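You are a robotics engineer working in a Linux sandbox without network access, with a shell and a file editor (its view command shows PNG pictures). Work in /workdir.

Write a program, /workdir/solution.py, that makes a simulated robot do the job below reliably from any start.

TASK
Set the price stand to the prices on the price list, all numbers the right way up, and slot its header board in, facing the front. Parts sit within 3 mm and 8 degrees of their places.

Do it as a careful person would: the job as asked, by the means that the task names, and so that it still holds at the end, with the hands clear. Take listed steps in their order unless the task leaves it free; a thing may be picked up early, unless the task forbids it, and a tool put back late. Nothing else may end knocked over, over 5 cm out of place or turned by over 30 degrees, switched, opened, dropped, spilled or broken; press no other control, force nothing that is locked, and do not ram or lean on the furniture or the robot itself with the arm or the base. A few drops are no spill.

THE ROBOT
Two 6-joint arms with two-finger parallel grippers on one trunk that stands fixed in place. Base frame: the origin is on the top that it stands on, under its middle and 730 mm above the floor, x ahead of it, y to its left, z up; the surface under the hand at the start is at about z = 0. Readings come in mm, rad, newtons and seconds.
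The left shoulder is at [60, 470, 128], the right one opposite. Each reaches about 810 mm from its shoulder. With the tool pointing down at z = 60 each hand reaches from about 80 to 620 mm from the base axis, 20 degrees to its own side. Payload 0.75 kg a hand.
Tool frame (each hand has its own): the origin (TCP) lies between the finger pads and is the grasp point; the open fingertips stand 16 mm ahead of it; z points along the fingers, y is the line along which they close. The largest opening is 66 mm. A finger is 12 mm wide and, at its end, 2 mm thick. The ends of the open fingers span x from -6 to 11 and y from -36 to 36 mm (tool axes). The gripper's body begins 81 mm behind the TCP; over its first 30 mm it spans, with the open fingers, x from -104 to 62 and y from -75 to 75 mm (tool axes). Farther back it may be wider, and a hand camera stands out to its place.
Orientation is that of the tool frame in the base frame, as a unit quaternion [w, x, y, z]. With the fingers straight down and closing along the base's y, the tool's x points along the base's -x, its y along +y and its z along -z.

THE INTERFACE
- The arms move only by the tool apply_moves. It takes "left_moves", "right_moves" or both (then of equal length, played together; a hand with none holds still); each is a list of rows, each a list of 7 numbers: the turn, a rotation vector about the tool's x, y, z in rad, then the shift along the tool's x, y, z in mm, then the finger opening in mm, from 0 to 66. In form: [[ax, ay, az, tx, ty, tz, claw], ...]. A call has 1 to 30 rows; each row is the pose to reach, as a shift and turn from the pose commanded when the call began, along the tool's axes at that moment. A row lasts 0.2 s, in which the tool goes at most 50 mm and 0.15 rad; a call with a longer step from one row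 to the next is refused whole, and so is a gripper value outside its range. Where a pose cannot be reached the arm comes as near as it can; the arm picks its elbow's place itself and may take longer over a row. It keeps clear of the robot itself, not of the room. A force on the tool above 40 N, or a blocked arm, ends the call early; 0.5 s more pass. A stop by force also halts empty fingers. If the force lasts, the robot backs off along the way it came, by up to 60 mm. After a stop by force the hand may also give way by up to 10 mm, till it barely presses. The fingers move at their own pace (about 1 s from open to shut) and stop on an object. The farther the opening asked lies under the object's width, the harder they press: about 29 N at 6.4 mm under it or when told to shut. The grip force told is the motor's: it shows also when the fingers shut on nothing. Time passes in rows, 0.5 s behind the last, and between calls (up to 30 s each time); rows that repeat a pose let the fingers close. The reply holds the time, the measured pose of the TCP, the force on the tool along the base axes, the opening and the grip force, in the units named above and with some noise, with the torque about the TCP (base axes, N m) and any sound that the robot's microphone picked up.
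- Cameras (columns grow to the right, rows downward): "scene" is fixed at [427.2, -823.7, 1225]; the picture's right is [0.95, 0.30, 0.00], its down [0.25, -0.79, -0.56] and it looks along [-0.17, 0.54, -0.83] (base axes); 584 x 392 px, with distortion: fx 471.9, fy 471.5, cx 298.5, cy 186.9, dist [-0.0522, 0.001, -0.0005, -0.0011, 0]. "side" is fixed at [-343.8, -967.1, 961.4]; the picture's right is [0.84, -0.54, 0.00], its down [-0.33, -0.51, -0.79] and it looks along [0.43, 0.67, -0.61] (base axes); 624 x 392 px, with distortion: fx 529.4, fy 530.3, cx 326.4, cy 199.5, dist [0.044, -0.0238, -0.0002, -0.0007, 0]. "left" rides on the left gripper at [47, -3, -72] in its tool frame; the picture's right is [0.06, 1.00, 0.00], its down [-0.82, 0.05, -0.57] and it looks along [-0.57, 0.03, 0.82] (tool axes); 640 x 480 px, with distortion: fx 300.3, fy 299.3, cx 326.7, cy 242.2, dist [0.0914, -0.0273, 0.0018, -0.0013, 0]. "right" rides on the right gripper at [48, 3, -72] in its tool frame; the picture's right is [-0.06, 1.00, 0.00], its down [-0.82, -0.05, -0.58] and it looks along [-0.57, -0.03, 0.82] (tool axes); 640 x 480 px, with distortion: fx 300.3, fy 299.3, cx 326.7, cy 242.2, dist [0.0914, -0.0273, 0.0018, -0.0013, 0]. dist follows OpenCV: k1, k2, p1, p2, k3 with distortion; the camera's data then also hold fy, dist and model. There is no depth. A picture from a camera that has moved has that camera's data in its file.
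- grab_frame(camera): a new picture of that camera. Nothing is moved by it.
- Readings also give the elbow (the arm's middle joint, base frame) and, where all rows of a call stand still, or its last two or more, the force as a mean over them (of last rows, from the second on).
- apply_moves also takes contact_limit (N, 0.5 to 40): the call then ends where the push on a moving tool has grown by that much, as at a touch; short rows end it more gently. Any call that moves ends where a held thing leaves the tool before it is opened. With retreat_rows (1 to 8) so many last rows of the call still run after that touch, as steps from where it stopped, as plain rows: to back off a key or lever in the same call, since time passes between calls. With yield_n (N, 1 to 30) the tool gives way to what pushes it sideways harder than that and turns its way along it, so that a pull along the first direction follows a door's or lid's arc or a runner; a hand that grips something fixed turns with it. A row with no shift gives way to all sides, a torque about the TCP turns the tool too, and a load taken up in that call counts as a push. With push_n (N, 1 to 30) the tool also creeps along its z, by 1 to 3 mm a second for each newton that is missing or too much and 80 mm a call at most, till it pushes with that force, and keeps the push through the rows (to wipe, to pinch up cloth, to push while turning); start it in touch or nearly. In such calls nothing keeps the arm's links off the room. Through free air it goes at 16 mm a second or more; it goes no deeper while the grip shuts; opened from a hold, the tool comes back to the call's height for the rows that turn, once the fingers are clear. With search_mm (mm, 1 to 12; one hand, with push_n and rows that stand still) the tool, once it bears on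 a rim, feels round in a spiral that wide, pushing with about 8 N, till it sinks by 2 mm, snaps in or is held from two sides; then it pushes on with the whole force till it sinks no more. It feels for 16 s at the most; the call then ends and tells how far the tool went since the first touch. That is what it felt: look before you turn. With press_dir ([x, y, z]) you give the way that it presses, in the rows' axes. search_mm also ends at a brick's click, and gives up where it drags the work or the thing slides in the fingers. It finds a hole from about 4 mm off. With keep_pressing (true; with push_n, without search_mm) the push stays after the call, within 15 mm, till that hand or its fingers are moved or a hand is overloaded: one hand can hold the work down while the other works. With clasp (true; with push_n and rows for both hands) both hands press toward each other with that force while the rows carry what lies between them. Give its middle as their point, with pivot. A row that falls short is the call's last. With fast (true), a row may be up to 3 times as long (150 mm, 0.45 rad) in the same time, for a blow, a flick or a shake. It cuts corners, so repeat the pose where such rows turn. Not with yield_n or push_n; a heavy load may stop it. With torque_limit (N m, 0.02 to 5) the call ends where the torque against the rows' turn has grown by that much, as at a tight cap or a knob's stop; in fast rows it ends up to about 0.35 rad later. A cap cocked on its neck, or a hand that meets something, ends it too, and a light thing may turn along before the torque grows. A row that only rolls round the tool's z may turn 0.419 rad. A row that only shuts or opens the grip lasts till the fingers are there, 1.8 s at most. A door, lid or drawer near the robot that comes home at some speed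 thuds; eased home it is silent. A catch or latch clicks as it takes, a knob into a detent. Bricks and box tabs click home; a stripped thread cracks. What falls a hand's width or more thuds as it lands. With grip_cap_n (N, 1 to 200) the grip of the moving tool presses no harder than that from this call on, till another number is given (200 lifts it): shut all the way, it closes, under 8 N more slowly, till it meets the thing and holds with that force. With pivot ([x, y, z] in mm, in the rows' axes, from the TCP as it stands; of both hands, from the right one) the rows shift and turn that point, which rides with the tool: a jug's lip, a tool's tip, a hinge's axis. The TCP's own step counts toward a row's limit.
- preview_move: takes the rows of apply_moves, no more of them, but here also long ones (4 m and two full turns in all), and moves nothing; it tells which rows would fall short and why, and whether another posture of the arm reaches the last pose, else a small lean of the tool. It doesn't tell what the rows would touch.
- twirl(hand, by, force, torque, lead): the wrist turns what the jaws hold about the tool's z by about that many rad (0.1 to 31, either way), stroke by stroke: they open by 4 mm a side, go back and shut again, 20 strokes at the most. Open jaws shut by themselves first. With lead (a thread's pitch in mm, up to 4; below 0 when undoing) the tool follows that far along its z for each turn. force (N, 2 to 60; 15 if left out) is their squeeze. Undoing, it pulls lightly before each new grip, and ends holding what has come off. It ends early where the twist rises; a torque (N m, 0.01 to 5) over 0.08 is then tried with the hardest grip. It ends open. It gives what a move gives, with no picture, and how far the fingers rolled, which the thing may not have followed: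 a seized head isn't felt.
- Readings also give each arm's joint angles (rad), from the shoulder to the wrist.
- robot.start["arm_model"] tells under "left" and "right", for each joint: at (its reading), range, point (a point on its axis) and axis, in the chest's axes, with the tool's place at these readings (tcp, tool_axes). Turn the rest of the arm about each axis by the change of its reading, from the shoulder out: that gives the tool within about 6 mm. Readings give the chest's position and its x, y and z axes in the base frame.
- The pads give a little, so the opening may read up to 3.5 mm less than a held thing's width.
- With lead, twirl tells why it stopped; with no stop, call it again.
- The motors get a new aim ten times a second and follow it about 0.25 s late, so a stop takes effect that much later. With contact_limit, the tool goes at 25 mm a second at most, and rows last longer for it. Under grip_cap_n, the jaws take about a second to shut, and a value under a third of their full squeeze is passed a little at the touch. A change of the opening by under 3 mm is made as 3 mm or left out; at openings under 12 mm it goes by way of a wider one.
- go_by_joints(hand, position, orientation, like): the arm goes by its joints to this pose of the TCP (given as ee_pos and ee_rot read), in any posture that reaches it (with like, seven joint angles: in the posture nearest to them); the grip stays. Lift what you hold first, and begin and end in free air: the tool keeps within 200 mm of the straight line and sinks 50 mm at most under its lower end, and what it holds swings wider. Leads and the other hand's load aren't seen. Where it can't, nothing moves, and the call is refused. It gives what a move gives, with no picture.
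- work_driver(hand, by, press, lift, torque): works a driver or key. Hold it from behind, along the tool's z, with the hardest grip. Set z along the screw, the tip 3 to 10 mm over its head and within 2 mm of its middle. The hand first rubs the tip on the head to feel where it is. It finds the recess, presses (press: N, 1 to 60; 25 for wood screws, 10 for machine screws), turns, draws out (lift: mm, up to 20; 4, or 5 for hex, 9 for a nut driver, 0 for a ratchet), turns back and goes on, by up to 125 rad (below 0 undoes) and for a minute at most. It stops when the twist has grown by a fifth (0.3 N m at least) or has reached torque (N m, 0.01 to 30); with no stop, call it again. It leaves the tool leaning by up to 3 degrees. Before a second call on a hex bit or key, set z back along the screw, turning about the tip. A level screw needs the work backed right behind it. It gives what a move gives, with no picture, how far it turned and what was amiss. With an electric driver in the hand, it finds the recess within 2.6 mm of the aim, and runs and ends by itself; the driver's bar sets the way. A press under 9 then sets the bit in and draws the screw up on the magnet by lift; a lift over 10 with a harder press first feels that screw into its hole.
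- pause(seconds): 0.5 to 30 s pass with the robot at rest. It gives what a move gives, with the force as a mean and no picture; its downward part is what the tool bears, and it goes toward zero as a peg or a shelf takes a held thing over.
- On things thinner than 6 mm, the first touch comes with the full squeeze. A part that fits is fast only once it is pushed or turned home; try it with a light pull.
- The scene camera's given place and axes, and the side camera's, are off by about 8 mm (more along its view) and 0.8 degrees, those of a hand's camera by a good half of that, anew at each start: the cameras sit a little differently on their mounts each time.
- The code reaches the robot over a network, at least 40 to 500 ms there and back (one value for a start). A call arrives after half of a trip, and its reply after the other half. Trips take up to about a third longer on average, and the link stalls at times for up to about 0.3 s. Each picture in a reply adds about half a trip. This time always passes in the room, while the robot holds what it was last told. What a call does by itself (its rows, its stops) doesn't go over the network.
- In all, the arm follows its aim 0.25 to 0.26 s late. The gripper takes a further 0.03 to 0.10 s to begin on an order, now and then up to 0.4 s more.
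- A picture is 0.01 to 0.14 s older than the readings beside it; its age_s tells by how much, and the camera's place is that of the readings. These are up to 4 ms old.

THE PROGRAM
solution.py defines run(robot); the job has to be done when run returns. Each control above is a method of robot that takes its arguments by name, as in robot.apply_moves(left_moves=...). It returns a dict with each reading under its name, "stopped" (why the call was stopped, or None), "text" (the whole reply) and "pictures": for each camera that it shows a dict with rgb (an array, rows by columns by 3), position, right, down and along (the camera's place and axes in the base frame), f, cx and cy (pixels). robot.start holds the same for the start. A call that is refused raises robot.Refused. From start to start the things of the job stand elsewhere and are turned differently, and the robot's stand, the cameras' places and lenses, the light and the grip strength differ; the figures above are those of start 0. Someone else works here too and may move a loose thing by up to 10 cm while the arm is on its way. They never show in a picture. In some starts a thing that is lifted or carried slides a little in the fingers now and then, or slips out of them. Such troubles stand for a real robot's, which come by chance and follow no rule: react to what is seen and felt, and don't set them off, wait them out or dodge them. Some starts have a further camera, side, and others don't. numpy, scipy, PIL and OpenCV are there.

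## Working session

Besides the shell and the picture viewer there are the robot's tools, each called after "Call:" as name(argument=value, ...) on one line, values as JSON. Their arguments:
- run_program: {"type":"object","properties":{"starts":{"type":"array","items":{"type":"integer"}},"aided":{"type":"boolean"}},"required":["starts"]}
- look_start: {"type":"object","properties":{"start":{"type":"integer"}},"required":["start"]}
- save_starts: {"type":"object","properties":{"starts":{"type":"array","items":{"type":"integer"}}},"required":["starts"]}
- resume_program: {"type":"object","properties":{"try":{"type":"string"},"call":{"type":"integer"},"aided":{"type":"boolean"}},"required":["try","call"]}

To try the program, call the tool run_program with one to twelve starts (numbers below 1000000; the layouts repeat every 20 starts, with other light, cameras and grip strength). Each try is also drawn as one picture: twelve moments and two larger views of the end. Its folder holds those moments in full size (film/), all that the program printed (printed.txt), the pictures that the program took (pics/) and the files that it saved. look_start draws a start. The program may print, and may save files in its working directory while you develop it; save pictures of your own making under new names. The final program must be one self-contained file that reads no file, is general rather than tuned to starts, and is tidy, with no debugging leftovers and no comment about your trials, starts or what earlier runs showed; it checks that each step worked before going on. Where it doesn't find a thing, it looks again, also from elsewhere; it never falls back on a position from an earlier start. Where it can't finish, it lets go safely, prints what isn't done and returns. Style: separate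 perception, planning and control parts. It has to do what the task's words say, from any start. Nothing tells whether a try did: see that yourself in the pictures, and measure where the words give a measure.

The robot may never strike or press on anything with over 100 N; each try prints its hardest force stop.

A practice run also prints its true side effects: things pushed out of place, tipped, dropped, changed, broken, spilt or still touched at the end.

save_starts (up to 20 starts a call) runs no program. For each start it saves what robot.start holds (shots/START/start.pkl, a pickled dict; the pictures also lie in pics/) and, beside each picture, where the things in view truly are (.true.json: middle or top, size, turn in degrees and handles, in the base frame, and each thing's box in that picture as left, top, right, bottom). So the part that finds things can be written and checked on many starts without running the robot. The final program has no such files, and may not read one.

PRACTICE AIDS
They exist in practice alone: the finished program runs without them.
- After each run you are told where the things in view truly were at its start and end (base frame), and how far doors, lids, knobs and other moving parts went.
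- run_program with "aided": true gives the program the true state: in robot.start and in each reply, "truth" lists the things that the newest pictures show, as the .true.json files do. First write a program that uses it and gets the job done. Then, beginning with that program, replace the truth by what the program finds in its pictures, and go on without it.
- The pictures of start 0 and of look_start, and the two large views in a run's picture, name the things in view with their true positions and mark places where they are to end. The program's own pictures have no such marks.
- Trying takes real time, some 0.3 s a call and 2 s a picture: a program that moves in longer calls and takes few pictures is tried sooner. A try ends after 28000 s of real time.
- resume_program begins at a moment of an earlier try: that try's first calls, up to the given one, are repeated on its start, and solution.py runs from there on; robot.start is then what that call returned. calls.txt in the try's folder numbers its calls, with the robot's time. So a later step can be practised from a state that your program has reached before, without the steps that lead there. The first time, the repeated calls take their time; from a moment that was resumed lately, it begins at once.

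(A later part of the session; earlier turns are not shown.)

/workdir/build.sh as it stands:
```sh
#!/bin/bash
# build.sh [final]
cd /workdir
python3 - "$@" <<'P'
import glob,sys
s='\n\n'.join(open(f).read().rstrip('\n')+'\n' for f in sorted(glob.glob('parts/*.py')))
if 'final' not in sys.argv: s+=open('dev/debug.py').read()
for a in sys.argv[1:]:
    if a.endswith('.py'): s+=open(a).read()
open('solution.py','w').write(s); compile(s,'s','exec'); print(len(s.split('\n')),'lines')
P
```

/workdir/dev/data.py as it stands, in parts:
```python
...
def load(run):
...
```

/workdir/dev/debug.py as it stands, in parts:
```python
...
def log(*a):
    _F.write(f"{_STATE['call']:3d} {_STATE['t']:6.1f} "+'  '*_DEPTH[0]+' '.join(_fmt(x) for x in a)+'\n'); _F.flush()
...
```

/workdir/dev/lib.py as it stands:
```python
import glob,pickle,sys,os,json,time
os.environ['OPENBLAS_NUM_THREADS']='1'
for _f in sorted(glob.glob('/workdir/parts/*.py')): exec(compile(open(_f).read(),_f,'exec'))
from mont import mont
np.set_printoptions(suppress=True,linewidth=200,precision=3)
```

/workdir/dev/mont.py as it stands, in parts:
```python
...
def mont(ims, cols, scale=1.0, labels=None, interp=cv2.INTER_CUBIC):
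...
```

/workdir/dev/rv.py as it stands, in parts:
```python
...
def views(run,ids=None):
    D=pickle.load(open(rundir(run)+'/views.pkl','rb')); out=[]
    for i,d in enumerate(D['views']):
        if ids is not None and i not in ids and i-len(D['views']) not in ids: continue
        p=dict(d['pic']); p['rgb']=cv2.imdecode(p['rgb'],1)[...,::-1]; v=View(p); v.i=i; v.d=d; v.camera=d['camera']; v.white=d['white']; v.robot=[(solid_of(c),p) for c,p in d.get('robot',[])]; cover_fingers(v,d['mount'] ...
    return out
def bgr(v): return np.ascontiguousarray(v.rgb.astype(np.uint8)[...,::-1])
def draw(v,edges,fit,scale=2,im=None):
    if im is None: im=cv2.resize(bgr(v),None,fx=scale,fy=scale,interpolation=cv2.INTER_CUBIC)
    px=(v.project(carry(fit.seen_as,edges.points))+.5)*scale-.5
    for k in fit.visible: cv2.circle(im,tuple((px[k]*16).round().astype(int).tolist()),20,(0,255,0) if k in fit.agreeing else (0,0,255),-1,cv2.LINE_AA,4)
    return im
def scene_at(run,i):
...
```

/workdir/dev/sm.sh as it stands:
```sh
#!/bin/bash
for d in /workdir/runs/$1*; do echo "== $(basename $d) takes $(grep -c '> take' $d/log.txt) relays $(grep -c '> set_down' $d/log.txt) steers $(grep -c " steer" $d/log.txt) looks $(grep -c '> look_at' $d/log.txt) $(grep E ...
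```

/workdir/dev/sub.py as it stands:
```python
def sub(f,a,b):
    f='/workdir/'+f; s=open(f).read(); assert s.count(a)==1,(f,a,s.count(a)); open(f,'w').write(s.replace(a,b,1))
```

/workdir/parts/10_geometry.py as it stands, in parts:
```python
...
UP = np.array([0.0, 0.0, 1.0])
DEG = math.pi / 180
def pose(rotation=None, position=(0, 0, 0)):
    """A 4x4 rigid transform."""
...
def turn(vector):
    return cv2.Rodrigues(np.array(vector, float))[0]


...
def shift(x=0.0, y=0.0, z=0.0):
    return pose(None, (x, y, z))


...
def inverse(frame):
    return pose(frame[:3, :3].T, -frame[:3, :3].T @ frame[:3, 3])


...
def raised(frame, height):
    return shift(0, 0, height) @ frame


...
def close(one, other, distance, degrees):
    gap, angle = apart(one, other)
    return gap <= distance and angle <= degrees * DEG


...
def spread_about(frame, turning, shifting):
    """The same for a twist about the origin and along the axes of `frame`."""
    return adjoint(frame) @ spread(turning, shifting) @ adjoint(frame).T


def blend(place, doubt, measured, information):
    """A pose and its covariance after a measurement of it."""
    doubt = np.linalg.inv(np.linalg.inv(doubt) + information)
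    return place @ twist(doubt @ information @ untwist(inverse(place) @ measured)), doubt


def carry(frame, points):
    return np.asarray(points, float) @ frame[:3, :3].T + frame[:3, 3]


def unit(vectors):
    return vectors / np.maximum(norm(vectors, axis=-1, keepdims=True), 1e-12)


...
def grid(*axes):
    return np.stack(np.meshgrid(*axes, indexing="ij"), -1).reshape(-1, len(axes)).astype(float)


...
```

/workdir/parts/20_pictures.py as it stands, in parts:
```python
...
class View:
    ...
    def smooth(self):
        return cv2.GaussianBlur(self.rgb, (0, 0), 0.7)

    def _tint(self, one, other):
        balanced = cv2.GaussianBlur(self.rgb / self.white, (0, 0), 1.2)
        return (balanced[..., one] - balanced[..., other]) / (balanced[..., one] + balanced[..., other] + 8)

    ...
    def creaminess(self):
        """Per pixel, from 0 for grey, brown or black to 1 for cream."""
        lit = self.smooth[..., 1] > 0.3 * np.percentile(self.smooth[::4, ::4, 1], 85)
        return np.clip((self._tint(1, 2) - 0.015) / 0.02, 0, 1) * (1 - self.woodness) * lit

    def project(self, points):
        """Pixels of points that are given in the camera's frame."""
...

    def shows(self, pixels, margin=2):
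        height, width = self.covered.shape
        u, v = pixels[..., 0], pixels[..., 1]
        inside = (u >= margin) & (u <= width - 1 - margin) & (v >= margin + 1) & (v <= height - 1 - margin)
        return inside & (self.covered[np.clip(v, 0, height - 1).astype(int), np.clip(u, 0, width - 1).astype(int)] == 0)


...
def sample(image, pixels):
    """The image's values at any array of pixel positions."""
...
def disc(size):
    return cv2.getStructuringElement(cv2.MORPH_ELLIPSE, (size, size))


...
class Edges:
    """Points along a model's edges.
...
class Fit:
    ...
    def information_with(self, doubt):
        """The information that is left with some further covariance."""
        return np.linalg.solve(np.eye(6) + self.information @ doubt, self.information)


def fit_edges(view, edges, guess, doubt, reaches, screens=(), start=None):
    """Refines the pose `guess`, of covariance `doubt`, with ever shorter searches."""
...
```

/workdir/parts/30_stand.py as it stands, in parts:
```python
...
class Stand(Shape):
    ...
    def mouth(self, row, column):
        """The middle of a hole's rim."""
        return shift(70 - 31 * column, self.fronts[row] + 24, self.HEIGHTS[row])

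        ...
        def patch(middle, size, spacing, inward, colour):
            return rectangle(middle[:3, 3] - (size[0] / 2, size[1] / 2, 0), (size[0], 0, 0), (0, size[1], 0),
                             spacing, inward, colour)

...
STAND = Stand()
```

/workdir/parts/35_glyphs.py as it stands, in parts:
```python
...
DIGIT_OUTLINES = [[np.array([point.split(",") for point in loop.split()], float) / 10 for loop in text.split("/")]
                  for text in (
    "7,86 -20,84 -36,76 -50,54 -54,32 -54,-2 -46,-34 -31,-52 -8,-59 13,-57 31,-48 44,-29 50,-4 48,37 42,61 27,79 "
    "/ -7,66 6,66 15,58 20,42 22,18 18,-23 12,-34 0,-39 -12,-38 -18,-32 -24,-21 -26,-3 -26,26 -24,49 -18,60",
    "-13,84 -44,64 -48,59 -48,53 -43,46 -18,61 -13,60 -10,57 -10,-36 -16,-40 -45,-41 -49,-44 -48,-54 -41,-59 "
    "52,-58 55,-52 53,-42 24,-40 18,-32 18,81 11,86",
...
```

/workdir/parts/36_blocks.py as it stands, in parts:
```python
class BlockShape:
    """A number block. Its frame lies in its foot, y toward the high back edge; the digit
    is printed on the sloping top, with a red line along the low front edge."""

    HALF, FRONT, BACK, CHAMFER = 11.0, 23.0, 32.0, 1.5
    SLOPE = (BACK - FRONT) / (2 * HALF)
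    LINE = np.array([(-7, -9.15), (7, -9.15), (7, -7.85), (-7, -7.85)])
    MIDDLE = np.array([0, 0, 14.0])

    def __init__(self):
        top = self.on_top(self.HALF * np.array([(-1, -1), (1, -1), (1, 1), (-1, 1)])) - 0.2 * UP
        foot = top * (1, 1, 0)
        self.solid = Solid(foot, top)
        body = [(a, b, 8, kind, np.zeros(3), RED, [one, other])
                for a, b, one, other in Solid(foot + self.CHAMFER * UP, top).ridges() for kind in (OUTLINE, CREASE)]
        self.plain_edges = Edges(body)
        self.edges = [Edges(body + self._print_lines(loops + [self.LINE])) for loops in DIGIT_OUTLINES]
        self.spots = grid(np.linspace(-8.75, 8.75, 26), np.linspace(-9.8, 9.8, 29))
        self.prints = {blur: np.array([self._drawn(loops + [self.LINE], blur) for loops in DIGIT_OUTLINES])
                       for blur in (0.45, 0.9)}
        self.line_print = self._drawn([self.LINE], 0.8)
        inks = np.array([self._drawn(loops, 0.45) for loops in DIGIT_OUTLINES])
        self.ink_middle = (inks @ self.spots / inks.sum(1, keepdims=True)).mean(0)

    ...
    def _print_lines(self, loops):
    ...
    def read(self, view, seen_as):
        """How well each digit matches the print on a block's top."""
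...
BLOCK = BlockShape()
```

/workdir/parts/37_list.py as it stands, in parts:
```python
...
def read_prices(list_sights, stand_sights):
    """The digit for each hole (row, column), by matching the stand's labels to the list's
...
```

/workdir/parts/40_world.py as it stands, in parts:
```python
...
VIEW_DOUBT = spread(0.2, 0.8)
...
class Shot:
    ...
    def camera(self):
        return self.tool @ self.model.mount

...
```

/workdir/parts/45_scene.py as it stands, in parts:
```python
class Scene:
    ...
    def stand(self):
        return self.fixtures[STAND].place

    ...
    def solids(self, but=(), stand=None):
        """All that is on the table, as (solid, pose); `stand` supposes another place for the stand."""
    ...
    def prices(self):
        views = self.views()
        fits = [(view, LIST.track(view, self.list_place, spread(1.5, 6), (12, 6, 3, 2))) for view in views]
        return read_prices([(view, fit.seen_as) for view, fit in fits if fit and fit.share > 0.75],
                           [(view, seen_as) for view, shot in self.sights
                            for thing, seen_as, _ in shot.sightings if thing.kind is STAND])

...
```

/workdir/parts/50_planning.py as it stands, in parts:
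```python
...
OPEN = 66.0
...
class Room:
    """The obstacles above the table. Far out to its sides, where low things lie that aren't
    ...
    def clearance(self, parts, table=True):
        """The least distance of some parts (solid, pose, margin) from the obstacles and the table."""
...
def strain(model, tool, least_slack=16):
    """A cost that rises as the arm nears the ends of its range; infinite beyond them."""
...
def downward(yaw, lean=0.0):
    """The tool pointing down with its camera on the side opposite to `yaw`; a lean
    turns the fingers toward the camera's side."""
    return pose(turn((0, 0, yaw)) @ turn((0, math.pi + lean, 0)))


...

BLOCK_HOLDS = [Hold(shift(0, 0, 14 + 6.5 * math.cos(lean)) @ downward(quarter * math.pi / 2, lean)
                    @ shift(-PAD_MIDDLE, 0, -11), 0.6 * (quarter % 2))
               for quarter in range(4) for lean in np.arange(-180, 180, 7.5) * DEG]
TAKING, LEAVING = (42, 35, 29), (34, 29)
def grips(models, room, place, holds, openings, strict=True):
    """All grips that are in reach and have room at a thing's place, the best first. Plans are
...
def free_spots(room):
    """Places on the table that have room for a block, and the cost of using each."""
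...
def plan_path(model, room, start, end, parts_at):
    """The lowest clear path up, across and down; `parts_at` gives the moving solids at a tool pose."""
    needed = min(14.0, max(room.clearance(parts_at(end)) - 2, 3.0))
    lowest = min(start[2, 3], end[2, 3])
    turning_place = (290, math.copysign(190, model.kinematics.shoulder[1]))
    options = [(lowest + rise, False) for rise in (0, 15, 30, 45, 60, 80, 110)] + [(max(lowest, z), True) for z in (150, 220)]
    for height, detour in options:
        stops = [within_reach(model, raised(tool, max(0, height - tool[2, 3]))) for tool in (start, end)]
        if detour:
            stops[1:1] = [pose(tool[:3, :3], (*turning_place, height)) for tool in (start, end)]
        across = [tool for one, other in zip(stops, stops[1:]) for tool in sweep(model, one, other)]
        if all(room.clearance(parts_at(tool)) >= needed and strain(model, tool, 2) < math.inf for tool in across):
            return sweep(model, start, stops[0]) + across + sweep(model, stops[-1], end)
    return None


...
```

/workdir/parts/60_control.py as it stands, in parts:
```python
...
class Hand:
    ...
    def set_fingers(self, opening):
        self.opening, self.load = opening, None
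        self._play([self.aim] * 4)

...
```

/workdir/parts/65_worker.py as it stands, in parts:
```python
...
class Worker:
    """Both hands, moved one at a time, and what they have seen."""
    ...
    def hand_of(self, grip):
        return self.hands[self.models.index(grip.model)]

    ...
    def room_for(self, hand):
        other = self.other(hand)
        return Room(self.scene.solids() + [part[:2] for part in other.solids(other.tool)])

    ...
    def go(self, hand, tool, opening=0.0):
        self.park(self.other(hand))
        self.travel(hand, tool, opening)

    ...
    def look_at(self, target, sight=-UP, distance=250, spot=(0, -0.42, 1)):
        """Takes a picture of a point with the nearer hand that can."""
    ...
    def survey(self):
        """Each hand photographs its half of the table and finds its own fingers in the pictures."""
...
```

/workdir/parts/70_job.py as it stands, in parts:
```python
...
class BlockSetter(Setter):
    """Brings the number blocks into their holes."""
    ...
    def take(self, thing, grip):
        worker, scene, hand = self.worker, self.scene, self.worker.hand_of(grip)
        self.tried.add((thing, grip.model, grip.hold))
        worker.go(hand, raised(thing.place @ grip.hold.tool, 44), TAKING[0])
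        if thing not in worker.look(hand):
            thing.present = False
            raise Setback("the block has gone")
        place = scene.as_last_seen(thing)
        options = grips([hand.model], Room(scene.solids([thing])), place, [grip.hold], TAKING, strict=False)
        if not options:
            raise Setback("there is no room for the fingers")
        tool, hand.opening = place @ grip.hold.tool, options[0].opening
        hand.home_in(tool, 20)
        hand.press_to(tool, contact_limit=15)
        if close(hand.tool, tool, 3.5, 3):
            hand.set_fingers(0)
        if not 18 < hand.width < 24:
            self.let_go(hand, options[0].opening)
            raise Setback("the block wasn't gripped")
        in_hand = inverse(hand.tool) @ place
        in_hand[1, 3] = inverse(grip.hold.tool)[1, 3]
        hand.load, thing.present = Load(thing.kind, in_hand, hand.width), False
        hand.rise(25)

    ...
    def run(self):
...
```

View /workdir/v/a.png

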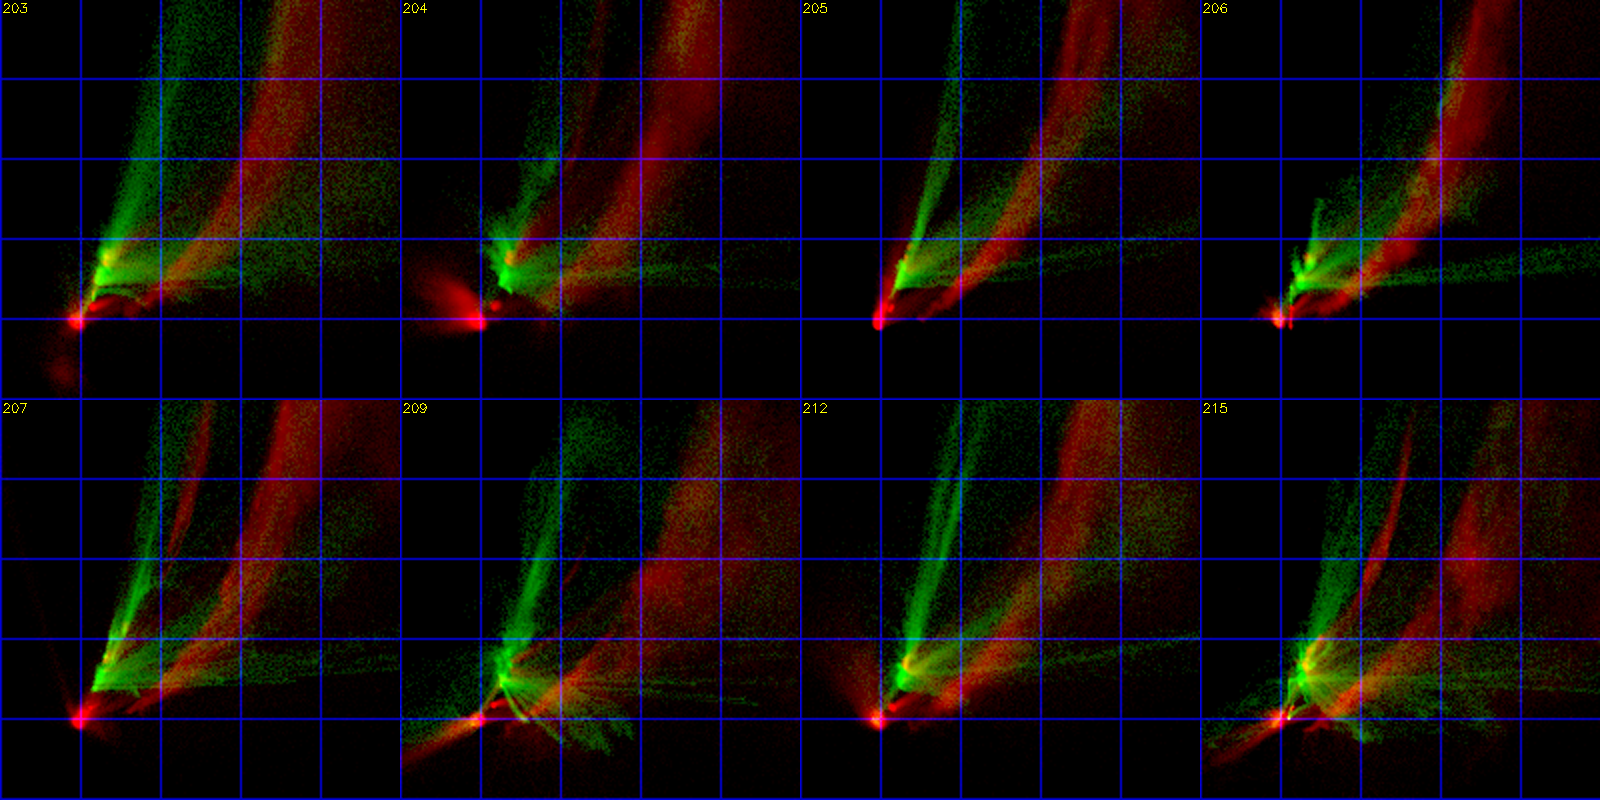

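```bash
cd /workdir/dev && python3 - <<'E'
from sub import sub
f='parts/20_pictures.py'
sub(f,'''        """Per pixel, from 0 for grey, brown or black to 1 for cream."""
        lit = self.smooth[..., 1] > 0.3 * np.percentile(self.smooth[::4, ::4, 1], 85)
        return np.clip((self._tint(1, 2) - 0.015) / 0.02, 0, 1) * (1 - self.woodness) * lit
''','''        """Per pixel, from 0 for grey, brown, green or black to 1 for cream, in light or shade."""
        lit, yellowness = self.smooth[..., 1] > 0.1 * np.percentile(self.smooth[::4, ::4, 1], 85), self._tint(1, 2)
        return (np.clip((yellowness - 0.015) / 0.02, 0, 1) * (lit & (self.redness > -0.02))
                * np.clip((0.06 + 0.3 * yellowness - self.redness) / 0.03, 0, 1))
''')
sub(f,'''    def shows(self, pixels, margin=2):''','''    def silhouette(self, solids):
        """The pixels that some (solid, pose) take up."""
        mask = np.zeros_like(self.covered)
        for solid, place in solids:
            points = carry(inverse(self.camera) @ place, solid.wire)
            if (points[:, 2] > 20).any():
                cv2.fillConvexPoly(mask, cv2.convexHull(self.project(points[points[:, 2] > 20]).astype(np.int32)), 1)
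        return mask

    def shows(self, pixels, margin=2):''')
f='parts/36_blocks.py'
sub(f,'''        self.plain_edges = Edges(body)
        self.edges = [Edges(body + self._print_lines(loops + [self.LINE])) for loops in DIGIT_OUTLINES]
''','''        self.edges = {digit: Edges(body + self._print_lines(loops + [self.LINE]))
                      for digit, loops in enumerate(DIGIT_OUTLINES)}
        self.edges[STRAY] = Edges(body, 0.5)
''')
sub(f,'''class BlockShape:''','''STRAY = "stray block"


class BlockShape:''')
E
cat > ../parts/38_strays.py <<'E'
# ======================================================================
# Perception: blocks that have fallen and lie anyhow
# ======================================================================

class Patch:
    """A picture's evidence round a point, on a plane square to the line of sight."""

    HALF, STEP = 70.0, 0.5

    def __init__(self, view, evidence, point):
        eye = view.camera[:3, 3]
        sight, self.depth = unit(point - eye), norm(point - eye)
        right = unit(np.cross(view.camera[:3, 1], sight))
        self.frame = pose(np.column_stack([right, np.cross(sight, right), sight]), eye)
        axis = np.arange(-self.HALF, self.HALF, self.STEP)
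        pixels = view.pixels(carry(self.frame, grid(axis, axis, [self.depth])))
        self.sums = np.cumsum((sample(evidence, pixels) * view.shows(pixels)).reshape(len(axis), -1).T, 1) * self.STEP

    def within(self, corners, faces):
        """The evidence in the silhouettes of many convex bodies, summed along their edges."""
        seen = carry(inverse(self.frame), corners)
        flat = seen[..., :2] / seen[..., 2:] * self.depth + self.HALF
        start, end = flat[:, faces], flat[:, np.roll(faces, -1, 1)]
        rise = (end - start)[..., 1]
        sums = sample(self.sums, np.linspace(start, end, 11)[1::2] / self.STEP).mean(0)
        return ((sums * rise).sum(2) * np.sign(((start + end)[..., 0] * rise).sum(2))).sum(1) / 2


def silhouette_poses(patches, point):
    """Distinct block poses near a point whose silhouettes gather the most evidence, the best first."""
    def merit(turns, middles):
        corners = (BLOCK.solid.corners - BLOCK.MIDDLE) @ turns.transpose(0, 2, 1) + middles[:, None]
        sunk = np.maximum(-1 - corners[..., 2].min(1), 0)
        return np.mean([patch.within(corners, np.array(BLOCK.solid.faces)) for patch in patches], 0) - 20 * sunk

    chance, count = np.random.default_rng(0), 300
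    turns = Rotation.from_quat(chance.normal(size=(count, 4))).as_matrix()
    middles = chance.normal(point, 6, (count, 3))
    merits = merit(turns, middles)
    for size in np.geomspace(4, 0.3, 70):
        new_turns = Rotation.from_rotvec(chance.normal(0, size / 12, (count, 3))).as_matrix() @ turns
        new_middles = chance.normal((3 * middles + middles[merits.argmax()]) / 4, size / 2)
        new_merits = merit(new_turns, new_middles)
        better = new_merits > merits
        turns[better], middles[better], merits[better] = new_turns[better], new_middles[better], new_merits[better]
    found = []
    for k in np.argsort(-merits)[:80]:
        place = pose(turns[k], middles[k]) @ shift(*-BLOCK.MIDDLE)
        if not any(close(place, other, 8, 15) for other, _ in found):
            found.append((place, merits[k]))
    return found


def fit_stray(views, evidences, point):
    """The pose of a block that several pictures show near a point; None if it isn't a block."""
    best, best_score = None, 0.0
    patches = [Patch(view, evidence, point) for view, evidence in zip(views, evidences)]
    for place, merit in silhouette_poses(patches, point)[:12]:
        doubt, shares, prints = spread_about(shift(*BLOCK.MIDDLE), 6, 2), [], []
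        for view in views * 2:
            fit = fit_edges(view, BLOCK.edges[STRAY], inverse(view.camera) @ place, doubt + VIEW_DOUBT, (5, 3, 2))
            place, doubt = blend(place, doubt, view.camera @ fit.seen_as, fit.information_with(VIEW_DOUBT))
            shares.append(fit.share)
            if unit(inverse(fit.seen_as)[:3, 3]) @ BLOCK.solid.normals[1] > 0.4:
                prints.append(BLOCK.read(view, fit.seen_as).max() - 0.5)
        share = np.mean(shares[len(views):])
        score = share + merit / 300 + max(prints, default=0) / 2
        if share > 0.6 and merit > 250 and score > best_score:
            best, best_score = place, score
    return best
E
cat > t31.py <<'E'
from rv import *
def ev(v,S,but=None):
    known=[(s,p) for s,p in S.solids([STAND]) if but is None or math.dist(carry(p,s.middle),but)>12]+v.robot
    m=cv2.dilate(v.silhouette(known),disc(7))|v.covered
    c=cv2.morphologyEx(v.creaminess.astype(np.float32),cv2.MORPH_CLOSE,disc(7))
    return ((2*c-1)*(m==0)).astype(np.float32)
def test(run,ids,p):
    V=views(run,ids); E=[ev(v,scene_at(run,v.i)[0],p) for v in V]; p=np.array(p,float)
    t=time.process_time()
    P=silhouette_poses([Patch(v,e,p+5) for v,e in zip(V,E)],p+5); print('t',time.process_time()-t)
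    for place,merit in P[:6]: print('  ',carry(place,BLOCK.MIDDLE).round(1),place[2,:3].round(2),place[:3,2].round(2),round(merit))
    t=time.process_time(); place=fit_stray(V,E,p+5); print('t',time.process_time()-t)
    print(carry(place,BLOCK.MIDDLE).round(1),place[2,:3].round(2),place[:3,2].round(2))
    out=[]
    for v,e in zip(V,E):
        f=fit_edges(v,BLOCK.edges[STRAY],inverse(v.camera)@place,VIEW_DOUBT,(3,2)); print(f.share)
        x,y=v.pixels(p).astype(int); 
        for im in (draw(v,BLOCK.edges[STRAY],f,3),draw(v,BLOCK.edges[STRAY],f,3,cv2.resize(np.dstack([(e+1)*100]*3).astype(np.uint8),None,fx=3,fy=3))):
            out.append(cv2.getRectSubPix(im,(300,300),(float(x*3),float(y*3))))
    return out
if __name__=='__main__':
    o=test('016_start205',[80,86,91],(198,-83,11))+test('016_start205',[89,90,91],(119,-65,14))
    cv2.imwrite('/workdir/v/a.png',mont(o,6,1,list(range(len(o)))))
E
python3 t31.py
```

```text
t 0.22154541000000005
   [196.4 -79.5  13.9] [-0.24  0.95 -0.21] [-0.96  0.18 -0.21] 795
   [196.3 -80.7  12.5] [ 0.12  0.99 -0.1 ] [-0.98  0.19 -0.1 ] 784
   [196.4 -79.7  12.7] [-0.12  0.99 -0.02] [-1.    0.02 -0.02] 772
   [195.5 -79.8  13.5] [ 0.95  0.2  -0.23] [-0.97  0.08 -0.23] 759
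   [195.  -78.6  14.9] [-0.87  0.18 -0.45] [ 0.89  0.07 -0.45] 754
   [195.6 -80.   12.5] [ 0.99 -0.1  -0.09] [-0.97  0.21 -0.09] 752
t 0.5487574029999999
[195.7 -81.1  10.9] [ 0.01  1.   -0.02] [-0.99  0.14 -0.02]
1.0
0.875
1.0
t 0.22200226200000017
   [120.5 -62.7  16.5] [-1.    0.04  0.01] [0.7  0.71 0.01] 611
   [120.8 -62.5  16.9] [-0.1  -0.98 -0.18] [ 0.81  0.56 -0.18] 611
   [119.9 -62.1  16.2] [ 0.07  0.27 -0.96] [ 0.13  0.25 -0.96] 606
   [120.4 -62.9  16.9] [ 0.05 -0.98 -0.17] [-0.82 -0.55 -0.17] 598
   [120.4 -62.9  17.2] [0.28 0.11 0.95] [-0.15 -0.26  0.95] 594
   [120.7 -61.9  16.6] [ 0.04 -0.22  0.97] [-0.15 -0.17  0.97] 592
t 0.5701690170000002
[120.7 -63.   14.7] [ 0.01  0.22 -0.98] [ 0.15  0.16 -0.98]
0.6964285714285714
0.95
0.7708333333333334
```

View /workdir/v/a.png

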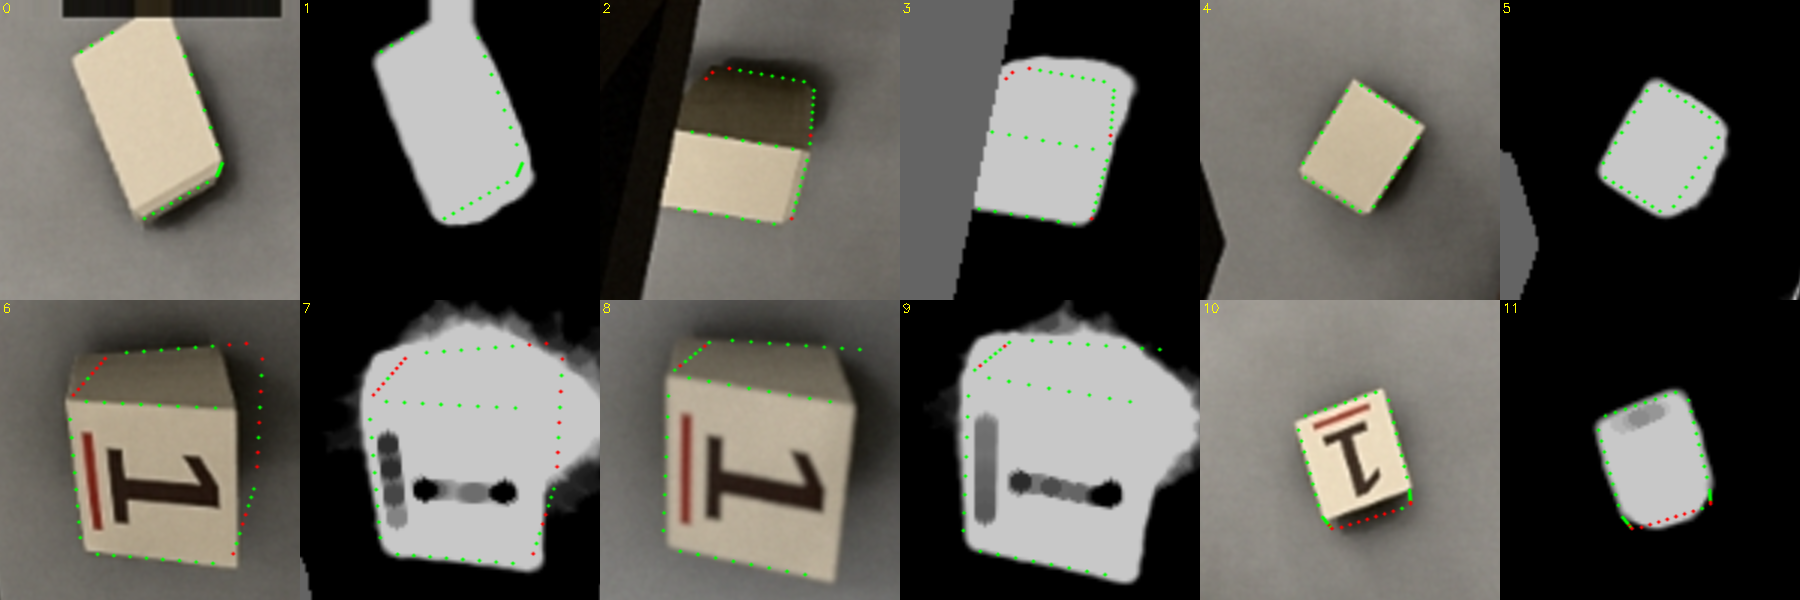

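```bash
cd /workdir/dev && python3 - <<'E'
from rv import *
v=views('016_start205',[91])[0]
t=v.d['truth']; print(type(t)); print([x for x in t if '7' in str(x.get('name')) or 'seven' in str(x.get('name'))][:2]); print([x.get('name') for x in t]); print(t[0])
E
cat p_board.py; grep -n -i -B3 -A3 "held thing" ../runs/016_start205/log.txt | cut -c1-170; grep "measure_load" ../runs/016_start205/log.txt | cut -c1-120 | tail -22
```

```text
<class 'list'>
[{'name': 'number seven block', 'centre': [198.0, -83.0, 11.0], 'size': [22.0, 22.0, 32.0], 'yaw': -99.0, 'tilt': 90, 'foot_top_z': [0.0, 22.0]}]
['price stand', 'number two block', 'number seven block', 'number zero block', 'number three block', 'number two block', 'number zero block', 'number eight block', 'number six block', 'number zero block', 'number one block', 'number zero block', 'number eight block', 'number zero block', 'header board', 'number four block']
{'name': 'price stand', 'centre': [291.0, 90.0, 28.0], 'size': [216.0, 218.0, 56.0], 'yaw': -83.0, 'tilt': 0, 'foot_top_z': [0.0, 56.0]}

def _run(robot):
    W=Worker(robot); W.survey(); BoardSetter(W).run()
    for h in W.hands: W.park(h)
636-354  995.6     < search = True 
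637-354  995.6   < locate = None 
638-355 1001.9   . follow l P(285.0,400.0,210.0 yaw90.0 tilt180.0) err [-0.4, -0.1, 0.4] 0.12 F [6.0, -4.0, 4.0] w 65.80
639:356 1007.8   STOPPED apply_moves stopped in row 24 (right hand): the held thing left the tool; the commanded pose is now the measured one
640:356 1007.8   REMARK stopped in row 24 (right hand): the held thing left the tool; the commanded pose is now the measured one
641-357 1009.6   !!! Dropped
642-357 1009.6 > look_at [233.9, -110.0, 14.0]
643-358 1012.2   . follow r P(254.9,-122.4,186.2 yaw150.0 tilt170.0) err [-0.7, 0.8, 0.3] 1.12 F [-1.0, 1.0, -4.0] w 65.50
192  432.4   < measure_load right = True P(2.6,0.1,30.9 yaw179.6 tilt179.5) 
200  463.2   < measure_load right = True P(2.5,0.0,30.8 yaw179.8 tilt179.6) 
208  493.9   < measure_load right = True P(2.5,0.0,30.8 yaw179.9 tilt179.6) 
216  524.7   < measure_load right = True P(2.3,0.2,35.0 yaw-179.9 tilt179.3) 
224  555.4   < measure_load right = True P(2.3,0.2,35.0 yaw-179.9 tilt179.3) 
232  586.1   < measure_load right = True P(2.2,0.2,34.8 yaw-179.9 tilt179.3) 
239  610.8     < measure_load right = True P(1.9,0.5,35.5 yaw179.8 tilt178.7) 
255  644.1   < measure_load right = True P(2.0,0.1,30.2 yaw-179.9 tilt179.4) 
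263  674.8   < measure_load right = True P(1.9,0.1,30.2 yaw-180.0 tilt179.6) 
271  705.8   < measure_load right = True P(1.9,0.0,32.8 yaw-180.0 tilt179.5) 
279  736.9   < measure_load right = True P(2.0,0.2,35.3 yaw-179.9 tilt179.0) 
287  767.9   < measure_load right = True P(1.9,0.2,35.3 yaw-179.8 tilt179.0) 
295  798.9   < measure_load right = True P(2.0,0.4,36.6 yaw180.0 tilt178.5) 
302  823.6     < measure_load right = True P(1.7,0.5,37.3 yaw-179.9 tilt178.1) 
318  857.1   < measure_load right = True P(1.9,0.1,31.5 yaw180.0 tilt179.5) 
326  887.8   < measure_load right = True P(1.8,0.1,31.5 yaw-179.9 tilt179.6) 
334  918.4   < measure_load right = True P(1.8,0.1,31.4 yaw-179.9 tilt179.6) 
342  949.4   < measure_load right = True P(1.9,0.3,36.1 yaw-180.0 tilt178.8) 
350  980.4   < measure_load right = True P(1.8,0.4,36.1 yaw180.0 tilt178.7) 
370 1034.3   < measure_load right = True P(1.7,0.0,30.4 yaw-179.9 tilt179.8) 
386 1067.1   < measure_load right = True P(3.2,0.0,30.6 yaw179.9 tilt178.9) 
402 1099.7   < measure_load right = True P(1.3,-0.4,31.2 yaw-179.9 tilt179.0) 
```

```bash
cd /workdir/dev && python3 - <<'E'
from sub import sub
f='parts/50_planning.py'
sub(f,"14 + 6.5 * math.cos(lean)","14 + 4 * math.cos(lean)")
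sub(f,"    needed = min(14.0, max(room.clearance(parts_at(end)) - 2, 3.0))\n","    needed = np.clip(min(room.clearance(parts_at(tool)) for tool in (raised(start, 80), end)) - 3, 3, 14)\n")
f='parts/70_job.py'
sub(f,"        if close(hand.tool, tool, 3.5, 3):\n","        if any(close(hand.tool, raised(tool, -depth), 3.5, 3) for depth in (0, 3)):\n")
E
cat > p_drop.py <<'E'

def _run(robot):
    W=Worker(robot); W.survey(); prices=W.read_prices(); S=W.scene
    B=BlockSetter(W,{h:prices[h] for h in ((1,0),(1,2),(2,1),(0,1))}); B.run()
    rng=np.random.default_rng(int(robot.start['left_ee_pos'][0]*10)); rec=[]
    for n in range(9):
        opts=[(g[0],t) for t in S.blocks if (g:=grips(W.models,Room(S.solids([t])),t.place,BLOCK_HOLDS,TAKING))]
        g,t=min(opts,key=lambda o:o[0].cost+rng.random()*.3); hand=W.hand_of(g)
        try:
            B.take(t,g)
            for _ in range(200):
                if n%2: x,y,_c=(lambda s:s[rng.integers(len(s))])([s for s in free_spots(Room(S.solids())) if abs(s[1])<230 and s[2]==0]); p=np.array([x,y,rng.uniform(30,70)])
                else: p=carry(S.stand@STAND.mouth(rng.integers(4),rng.integers(4)),(rng.normal(0,6),rng.normal(0,6),rng.uniform(25,45)))
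                tool=shift(*p+30*UP)@downward(rng.uniform(-3,3),rng.uniform(-.5,.5))
                if strain(hand.model,tool)<.3 and W.room_for(hand).clearance(hand.solids(tool))>6 and all(math.dist(r[0][:2],p[:2])>50 for r in rec): break
            W.go(hand,tool); hand.set_fingers(OPEN); hand.rise(40)
            W.look_at(p*(1,1,0)+20*UP)
            names=dict(enumerate('zero one two three four five six seven eight nine'.split()))
            c=[x for x in _STATE['last']['truth'] if x['name']==f'number {names[t.kind]} block' and all(math.dist(x['centre'][:2],pl[:2,3])>8 for s,pl in S.solids() if s is BLOCK.solid) and all(math.dist(x['centre'],r[0])>4 for r in rec)]
            if not c: log('none'); continue
            c=min(c,key=lambda x:math.dist(x['centre'],p)); k=len(_VIEWS)-1
            for a in (0,120,240): W.look_at(np.array(c['centre']),turn((0,0,a*DEG))@(.55,0,-.83),170)
            rec.append((c['centre'],c,list(range(k,len(_VIEWS))))); log('DROP',str(rec[-1]))
        except Setback: pass
    _pk.dump(rec,open('drops.pkl','wb'))
E
cd .. && ./build.sh dev/p_drop.py
```

```text
2476 lines
```

Call:
run_program(starts=[206,203,222,211], aided=true)

```text
start 206: the program ran to its end; ended at 645 s after 272 calls; force stops 0; side effects: price block tipped; price block tipped; price block was pushed out of place; price block was pushed out of place; picture: runs/017_start206/film.png
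truly, at the start (base frame, mm): price stand middle [343.0, 0.0, 28.0], turned -102.0 degrees; number two block middle [133.0, -284.0, 16.0], turned -105.0 degrees; number seven block middle [299.0, -226.0, 16.0], turned 2.0 degrees; number zero block middle [189.0, -271.0, 16.0], turned -105.0 degrees; number three block middle [389.0, 310.0, 16.0], turned -60.0 degrees; number two block middle [286.0, 180.0, 16.0], turned 139.0 degrees; number zero block middle [113.0, -96.0, 16.0], turned 0.0 degrees; number eight block middle [453.0, 176.0, 16.0], turned -88.0 degrees; number six block middle [180.0, 152.0, 16.0], turned -18.0 degrees; number zero block middle [101.0, 269.0, 16.0], turned 19.0 degrees; number one block middle [163.0, -120.0, 16.0], turned -18.0 degrees; number zero block middle [398.0, 235.0, 16.0], turned -168.0 degrees; number eight block middle [173.0, -59.0, 16.0], turned -60.0 degrees; number zero block middle [354.0, -227.0, 16.0], turned -110.0 degrees; header board middle [436.0, -272.0, 39.0], turned -89.0 degrees; number nine block middle [345.0, -165.0, 16.0], turned -89.0 degrees
truly, at the end (base frame, mm): price stand middle [343.0, 0.0, 28.0], turned -102.0 degrees; number two block middle [133.0, -284.0, 16.0], turned -105.0 degrees; number seven block middle [252.0, -21.0, 25.0], turned -102.0 degrees; number zero block middle [189.0, -271.0, 16.0], turned -105.0 degrees; number three block middle [305.0, 0.0, 34.0], turned -102.0 degrees; number two block middle [253.0, 12.0, 29.0], turned -24.0 degrees; number zero block middle [314.0, 49.0, 38.0], turned -18.0 degrees; number eight block middle [453.0, 176.0, 16.0], turned -88.0 degrees; number six block middle [346.0, -40.0, 43.0], turned -102.0 degrees; number zero block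 middle [342.0, 172.0, 11.0], turned 23.0 degrees; number one block middle [334.0, -123.0, 11.0], turned -89.0 degrees; number zero block middle [293.0, -61.0, 34.0], turned -101.0 degrees; number eight block middle [302.0, 88.0, 38.0], turned -29.0 degrees; number zero block middle [232.0, -43.0, 34.0], turned 178.0 degrees; header board middle [436.0, -272.0, 39.0], turned -89.0 degrees; number nine block middle [286.0, -22.0, 38.0], turned 99.0 degrees

start 203: the program ran to its end; ended at 639 s after 264 calls; force stops 0; side effects: price block tipped; price block tipped; price block tipped; price block was pushed out of place; price block was pushed out of place; price block was pushed out of place; picture: runs/017_start203/film.png
truly, at the start (base frame, mm): price stand middle [336.0, 52.0, 28.0], turned -79.0 degrees; number two block middle [176.0, -160.0, 16.0], turned -122.0 degrees; number seven block middle [402.0, -104.0, 16.0], turned -2.0 degrees; number zero block middle [231.0, -217.0, 16.0], turned -88.0 degrees; number three block middle [169.0, 281.0, 16.0], turned -46.0 degrees; number two block middle [169.0, 196.0, 16.0], turned -171.0 degrees; number zero block middle [167.0, -67.0, 16.0], turned 18.0 degrees; number eight block middle [319.0, 227.0, 16.0], turned -81.0 degrees; number six block middle [262.0, 214.0, 16.0], turned 47.0 degrees; number zero block middle [206.0, 375.0, 16.0], turned 0.0 degrees; number one block middle [327.0, -235.0, 16.0], turned -8.0 degrees; number zero block middle [443.0, 227.0, 16.0], turned 174.0 degrees; number eight block middle [292.0, -132.0, 16.0], turned -128.0 degrees; number zero block middle [444.0, -115.0, 16.0], turned -113.0 degrees; header board middle [427.0, -226.0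, 39.0], turned -98.0 degrees; number nine block middle [345.0, -115.0, 16.0], turned -89.0 degrees
truly, at the end (base frame, mm): price stand middle [336.0, 52.0, 28.0], turned -79.0 degrees; number two block middle [263.0, -33.0, 26.0], turned 101.0 degrees; number seven block middle [260.0, -2.0, 25.0], turned -78.0 degrees; number zero block middle [68.0, 2.0, 11.0], turned -98.0 degrees; number three block middle [302.0, 37.0, 34.0], turned -79.0 degrees; number two block middle [181.0, -51.0, 16.0], turned 146.0 degrees; number zero block middle [164.0, -75.0, 16.0], turned 16.0 degrees; number eight block middle [355.0, -12.0, 48.0], turned 78.0 degrees; number six block middle [355.0, 16.0, 43.0], turned -79.0 degrees; number zero block middle [313.0, -24.0, 34.0], turned -80.0 degrees; number one block middle [327.0, -235.0, 16.0], turned -8.0 degrees; number zero block middle [443.0, 227.0, 16.0], turned 174.0 degrees; number eight block middle [316.0, 5.0, 40.0], turned 85.0 degrees; number zero block middle [444.0, -115.0, 16.0], turned -113.0 degrees; header board middle [427.0, -226.0, 39.0], turned -98.0 degrees; number nine block middle [235.0, 120.0, 29.0], turned -178.0 degrees

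start 222: the program ran to its end; ended at 597 s after 257 calls; force stops 0; side effects: price block tipped; price block tipped; price block tipped; price block was pushed out of place; price block was pushed out of place; price block was pushed out of place; picture: runs/017_start222/film.png
truly, at the start (base frame, mm): price stand middle [275.0, -7.0, 28.0], turned -80.0 degrees; number two block middle [126.0, -278.0, 16.0], turned -97.0 degrees; number seven block middle [357.0, -275.0, 16.0], turned -11.0 degrees; number zero block middle [401.0, -325.0, 16.0], turned -96.0 degrees; number three block middle [402.0, 243.0, 16.0], turned -46.0 degrees; number two block middle [269.0, 158.0, 16.0], turned -175.0 degrees; number zero block middle [230.0, -175.0, 16.0], turned -9.0 degrees; number eight block middle [337.0, 175.0, 16.0], turned -86.0 degrees; number six block middle [178.0, 163.0, 16.0], turned 26.0 degrees; number zero block middle [175.0, 271.0, 16.0], turned -9.0 degrees; number one block middle [146.0, -208.0, 16.0], turned -38.0 degrees; number zero block middle [400.0, 150.0, 16.0], turned 172.0 degrees; number eight block middle [298.0, -209.0, 16.0], turned -123.0 degrees; number zero block middle [243.0, -248.0, 16.0], turned -99.0 degrees; header board middle [529.0, -222.0, 39.0], turned -58.0 degrees; price list middle [560.0, 95.0, 133.0], turned -95.0 degrees
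truly, at the end (base frame, mm): price stand middle [275.0, -7.0, 28.0], turned -80.0 degrees; number two block middle [276.0, -15.0, 47.0], turned 23.0 degrees; number seven block middle [199.0, -61.0, 25.0], turned -80.0 degrees; number zero block middle [401.0, -325.0, 16.0], turned -96.0 degrees; number three block middle [239.0, -22.0, 35.0], turned -80.0 degrees; number two block middle [116.0, -2.0, 11.0], turned 54.0 degrees; number zero block middle [185.0, -233.0, 11.0], turned -81.0 degrees; number eight block middle [337.0, 175.0, 16.0], turned -86.0 degrees; number six block middle [293.0, -43.0, 43.0], turned -80.0 degrees; number zero block middle [126.0, 138.0, 11.0], turned -40.0 degrees; number one block middle [271.0, -68.0, 47.0], turned 11.0 degrees; number zero block middle [251.0, -83.0, 34.0], turned -79.0 degrees; number eight block middle [298.0, -209.0, 16.0], turned -123.0 degrees; number zero block middle [155.0, -265.0, 11.0], turned 131.0 degrees; header board middle [529.0, -222.0, 39.0], turned -58.0 degrees; number nine block middle [168.0, 67.0, 29.0], turned 6.0 degrees

start 211: the program ran to its end; ended at 635 s after 270 calls; force stops 0; side effects: price block tipped; price block tipped; price block was pushed out of place; price block was pushed out of place; picture: runs/017_start211/film.png
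truly, at the start (base frame, mm): price stand middle [343.0, 14.0, 28.0], turned 177.0 degrees; number two block middle [114.0, -214.0, 16.0], turned -84.0 degrees; number seven block middle [179.0, -185.0, 16.0], turned 47.0 degrees; number zero block middle [176.0, -259.0, 16.0], turned -96.0 degrees; number three block middle [418.0, 298.0, 16.0], turned -83.0 degrees; number two block middle [269.0, 172.0, 16.0], turned 159.0 degrees; number zero block middle [162.0, -71.0, 16.0], turned -28.0 degrees; number eight block middle [422.0, 191.0, 16.0], turned -70.0 degrees; number six block middle [144.0, 132.0, 16.0], turned 41.0 degrees; number zero block middle [136.0, 265.0, 16.0], turned 35.0 degrees; number one block middle [98.0, -129.0, 16.0], turned -29.0 degrees; number zero block middle [314.0, 166.0, 16.0], turned 161.0 degrees; number eight block middle [233.0, -192.0, 16.0], turned -100.0 degrees; number zero block middle [262.0, -146.0, 16.0], turned -120.0 degrees; header board middle [417.0, -251.0, 39.0], turned -82.0 degrees; header holder middle [417.0, -251.0, 9.0], turned -82.0 degrees
truly, at the end (base frame, mm): price stand middle [343.0, 14.0, 28.0], turned 177.0 degrees; number two block middle [114.0, -214.0, 16.0], turned -84.0 degrees; number seven block middle [309.0, 101.0, 25.0], turned 177.0 degrees; number zero block middle [176.0, -259.0, 16.0], turned -96.0 degrees; number three block middle [338.0, 51.0, 34.0], turned 177.0 degrees; number two block middle [265.0, 107.0, 29.0], turned 98.0 degrees; number zero block middle [209.0, -40.0, 11.0], turned -153.0 degrees; number eight block middle [138.0, 93.0, 11.0], turned -131.0 degrees; number six block middle [304.0, 5.0, 43.0], turned 177.0 degrees; number zero block middle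 [276.0, 55.0, 34.0], turned 177.0 degrees; number one block middle [354.0, 120.0, 34.0], turned 160.0 degrees; number zero block middle [328.0, 145.0, 18.0], turned -113.0 degrees; number eight block middle [164.0, 37.0, 11.0], turned -173.0 degrees; number zero block middle [284.0, -172.0, 11.0], turned -28.0 degrees; header board middle [417.0, -251.0, 39.0], turned -82.0 degrees; number four block middle [313.0, 67.0, 38.0], turned 160.0 degrees
```

```bash
cd /workdir/dev && ./sm.sh 017 && cat > t32.py <<'E'
from rv import *
def drops():
    for run in sorted(glob.glob('/workdir/runs/017_*')):
        V=views(os.path.basename(run))
        for c,t,ids in pickle.load(open(run+'/drops.pkl','rb')): yield os.path.basename(run),np.array(c),t,[V[i] for i in ids]
if __name__=='__main__':
    out=[];l=[]
    for n,(run,c,t,V) in enumerate(drops()):
        for v in (V[1:]+V)[:3]:
            x,y=v.pixels(c); out.append(cv2.getRectSubPix(bgr(v),(120,120),(float(x),float(y)))); l.append(f"{n} {t['tilt']}")
    cv2.imwrite('/workdir/v/a.png',mont(out,12,1.25,l))
E
python3 t32.py
```

```text
== 017_start203 takes 13 relays 0 steers 38 looks 32 264  638.9 END cpu 57.79
== 017_start206 takes 13 relays 0 steers 41 looks 33 272  645.0 END cpu 54.03
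== 017_start211 takes 13 relays 0 steers 38 looks 33 270  635.1 END cpu 56.13
== 017_start222 takes 13 relays 0 steers 38 looks 30 257  596.5 END cpu 47.91
```

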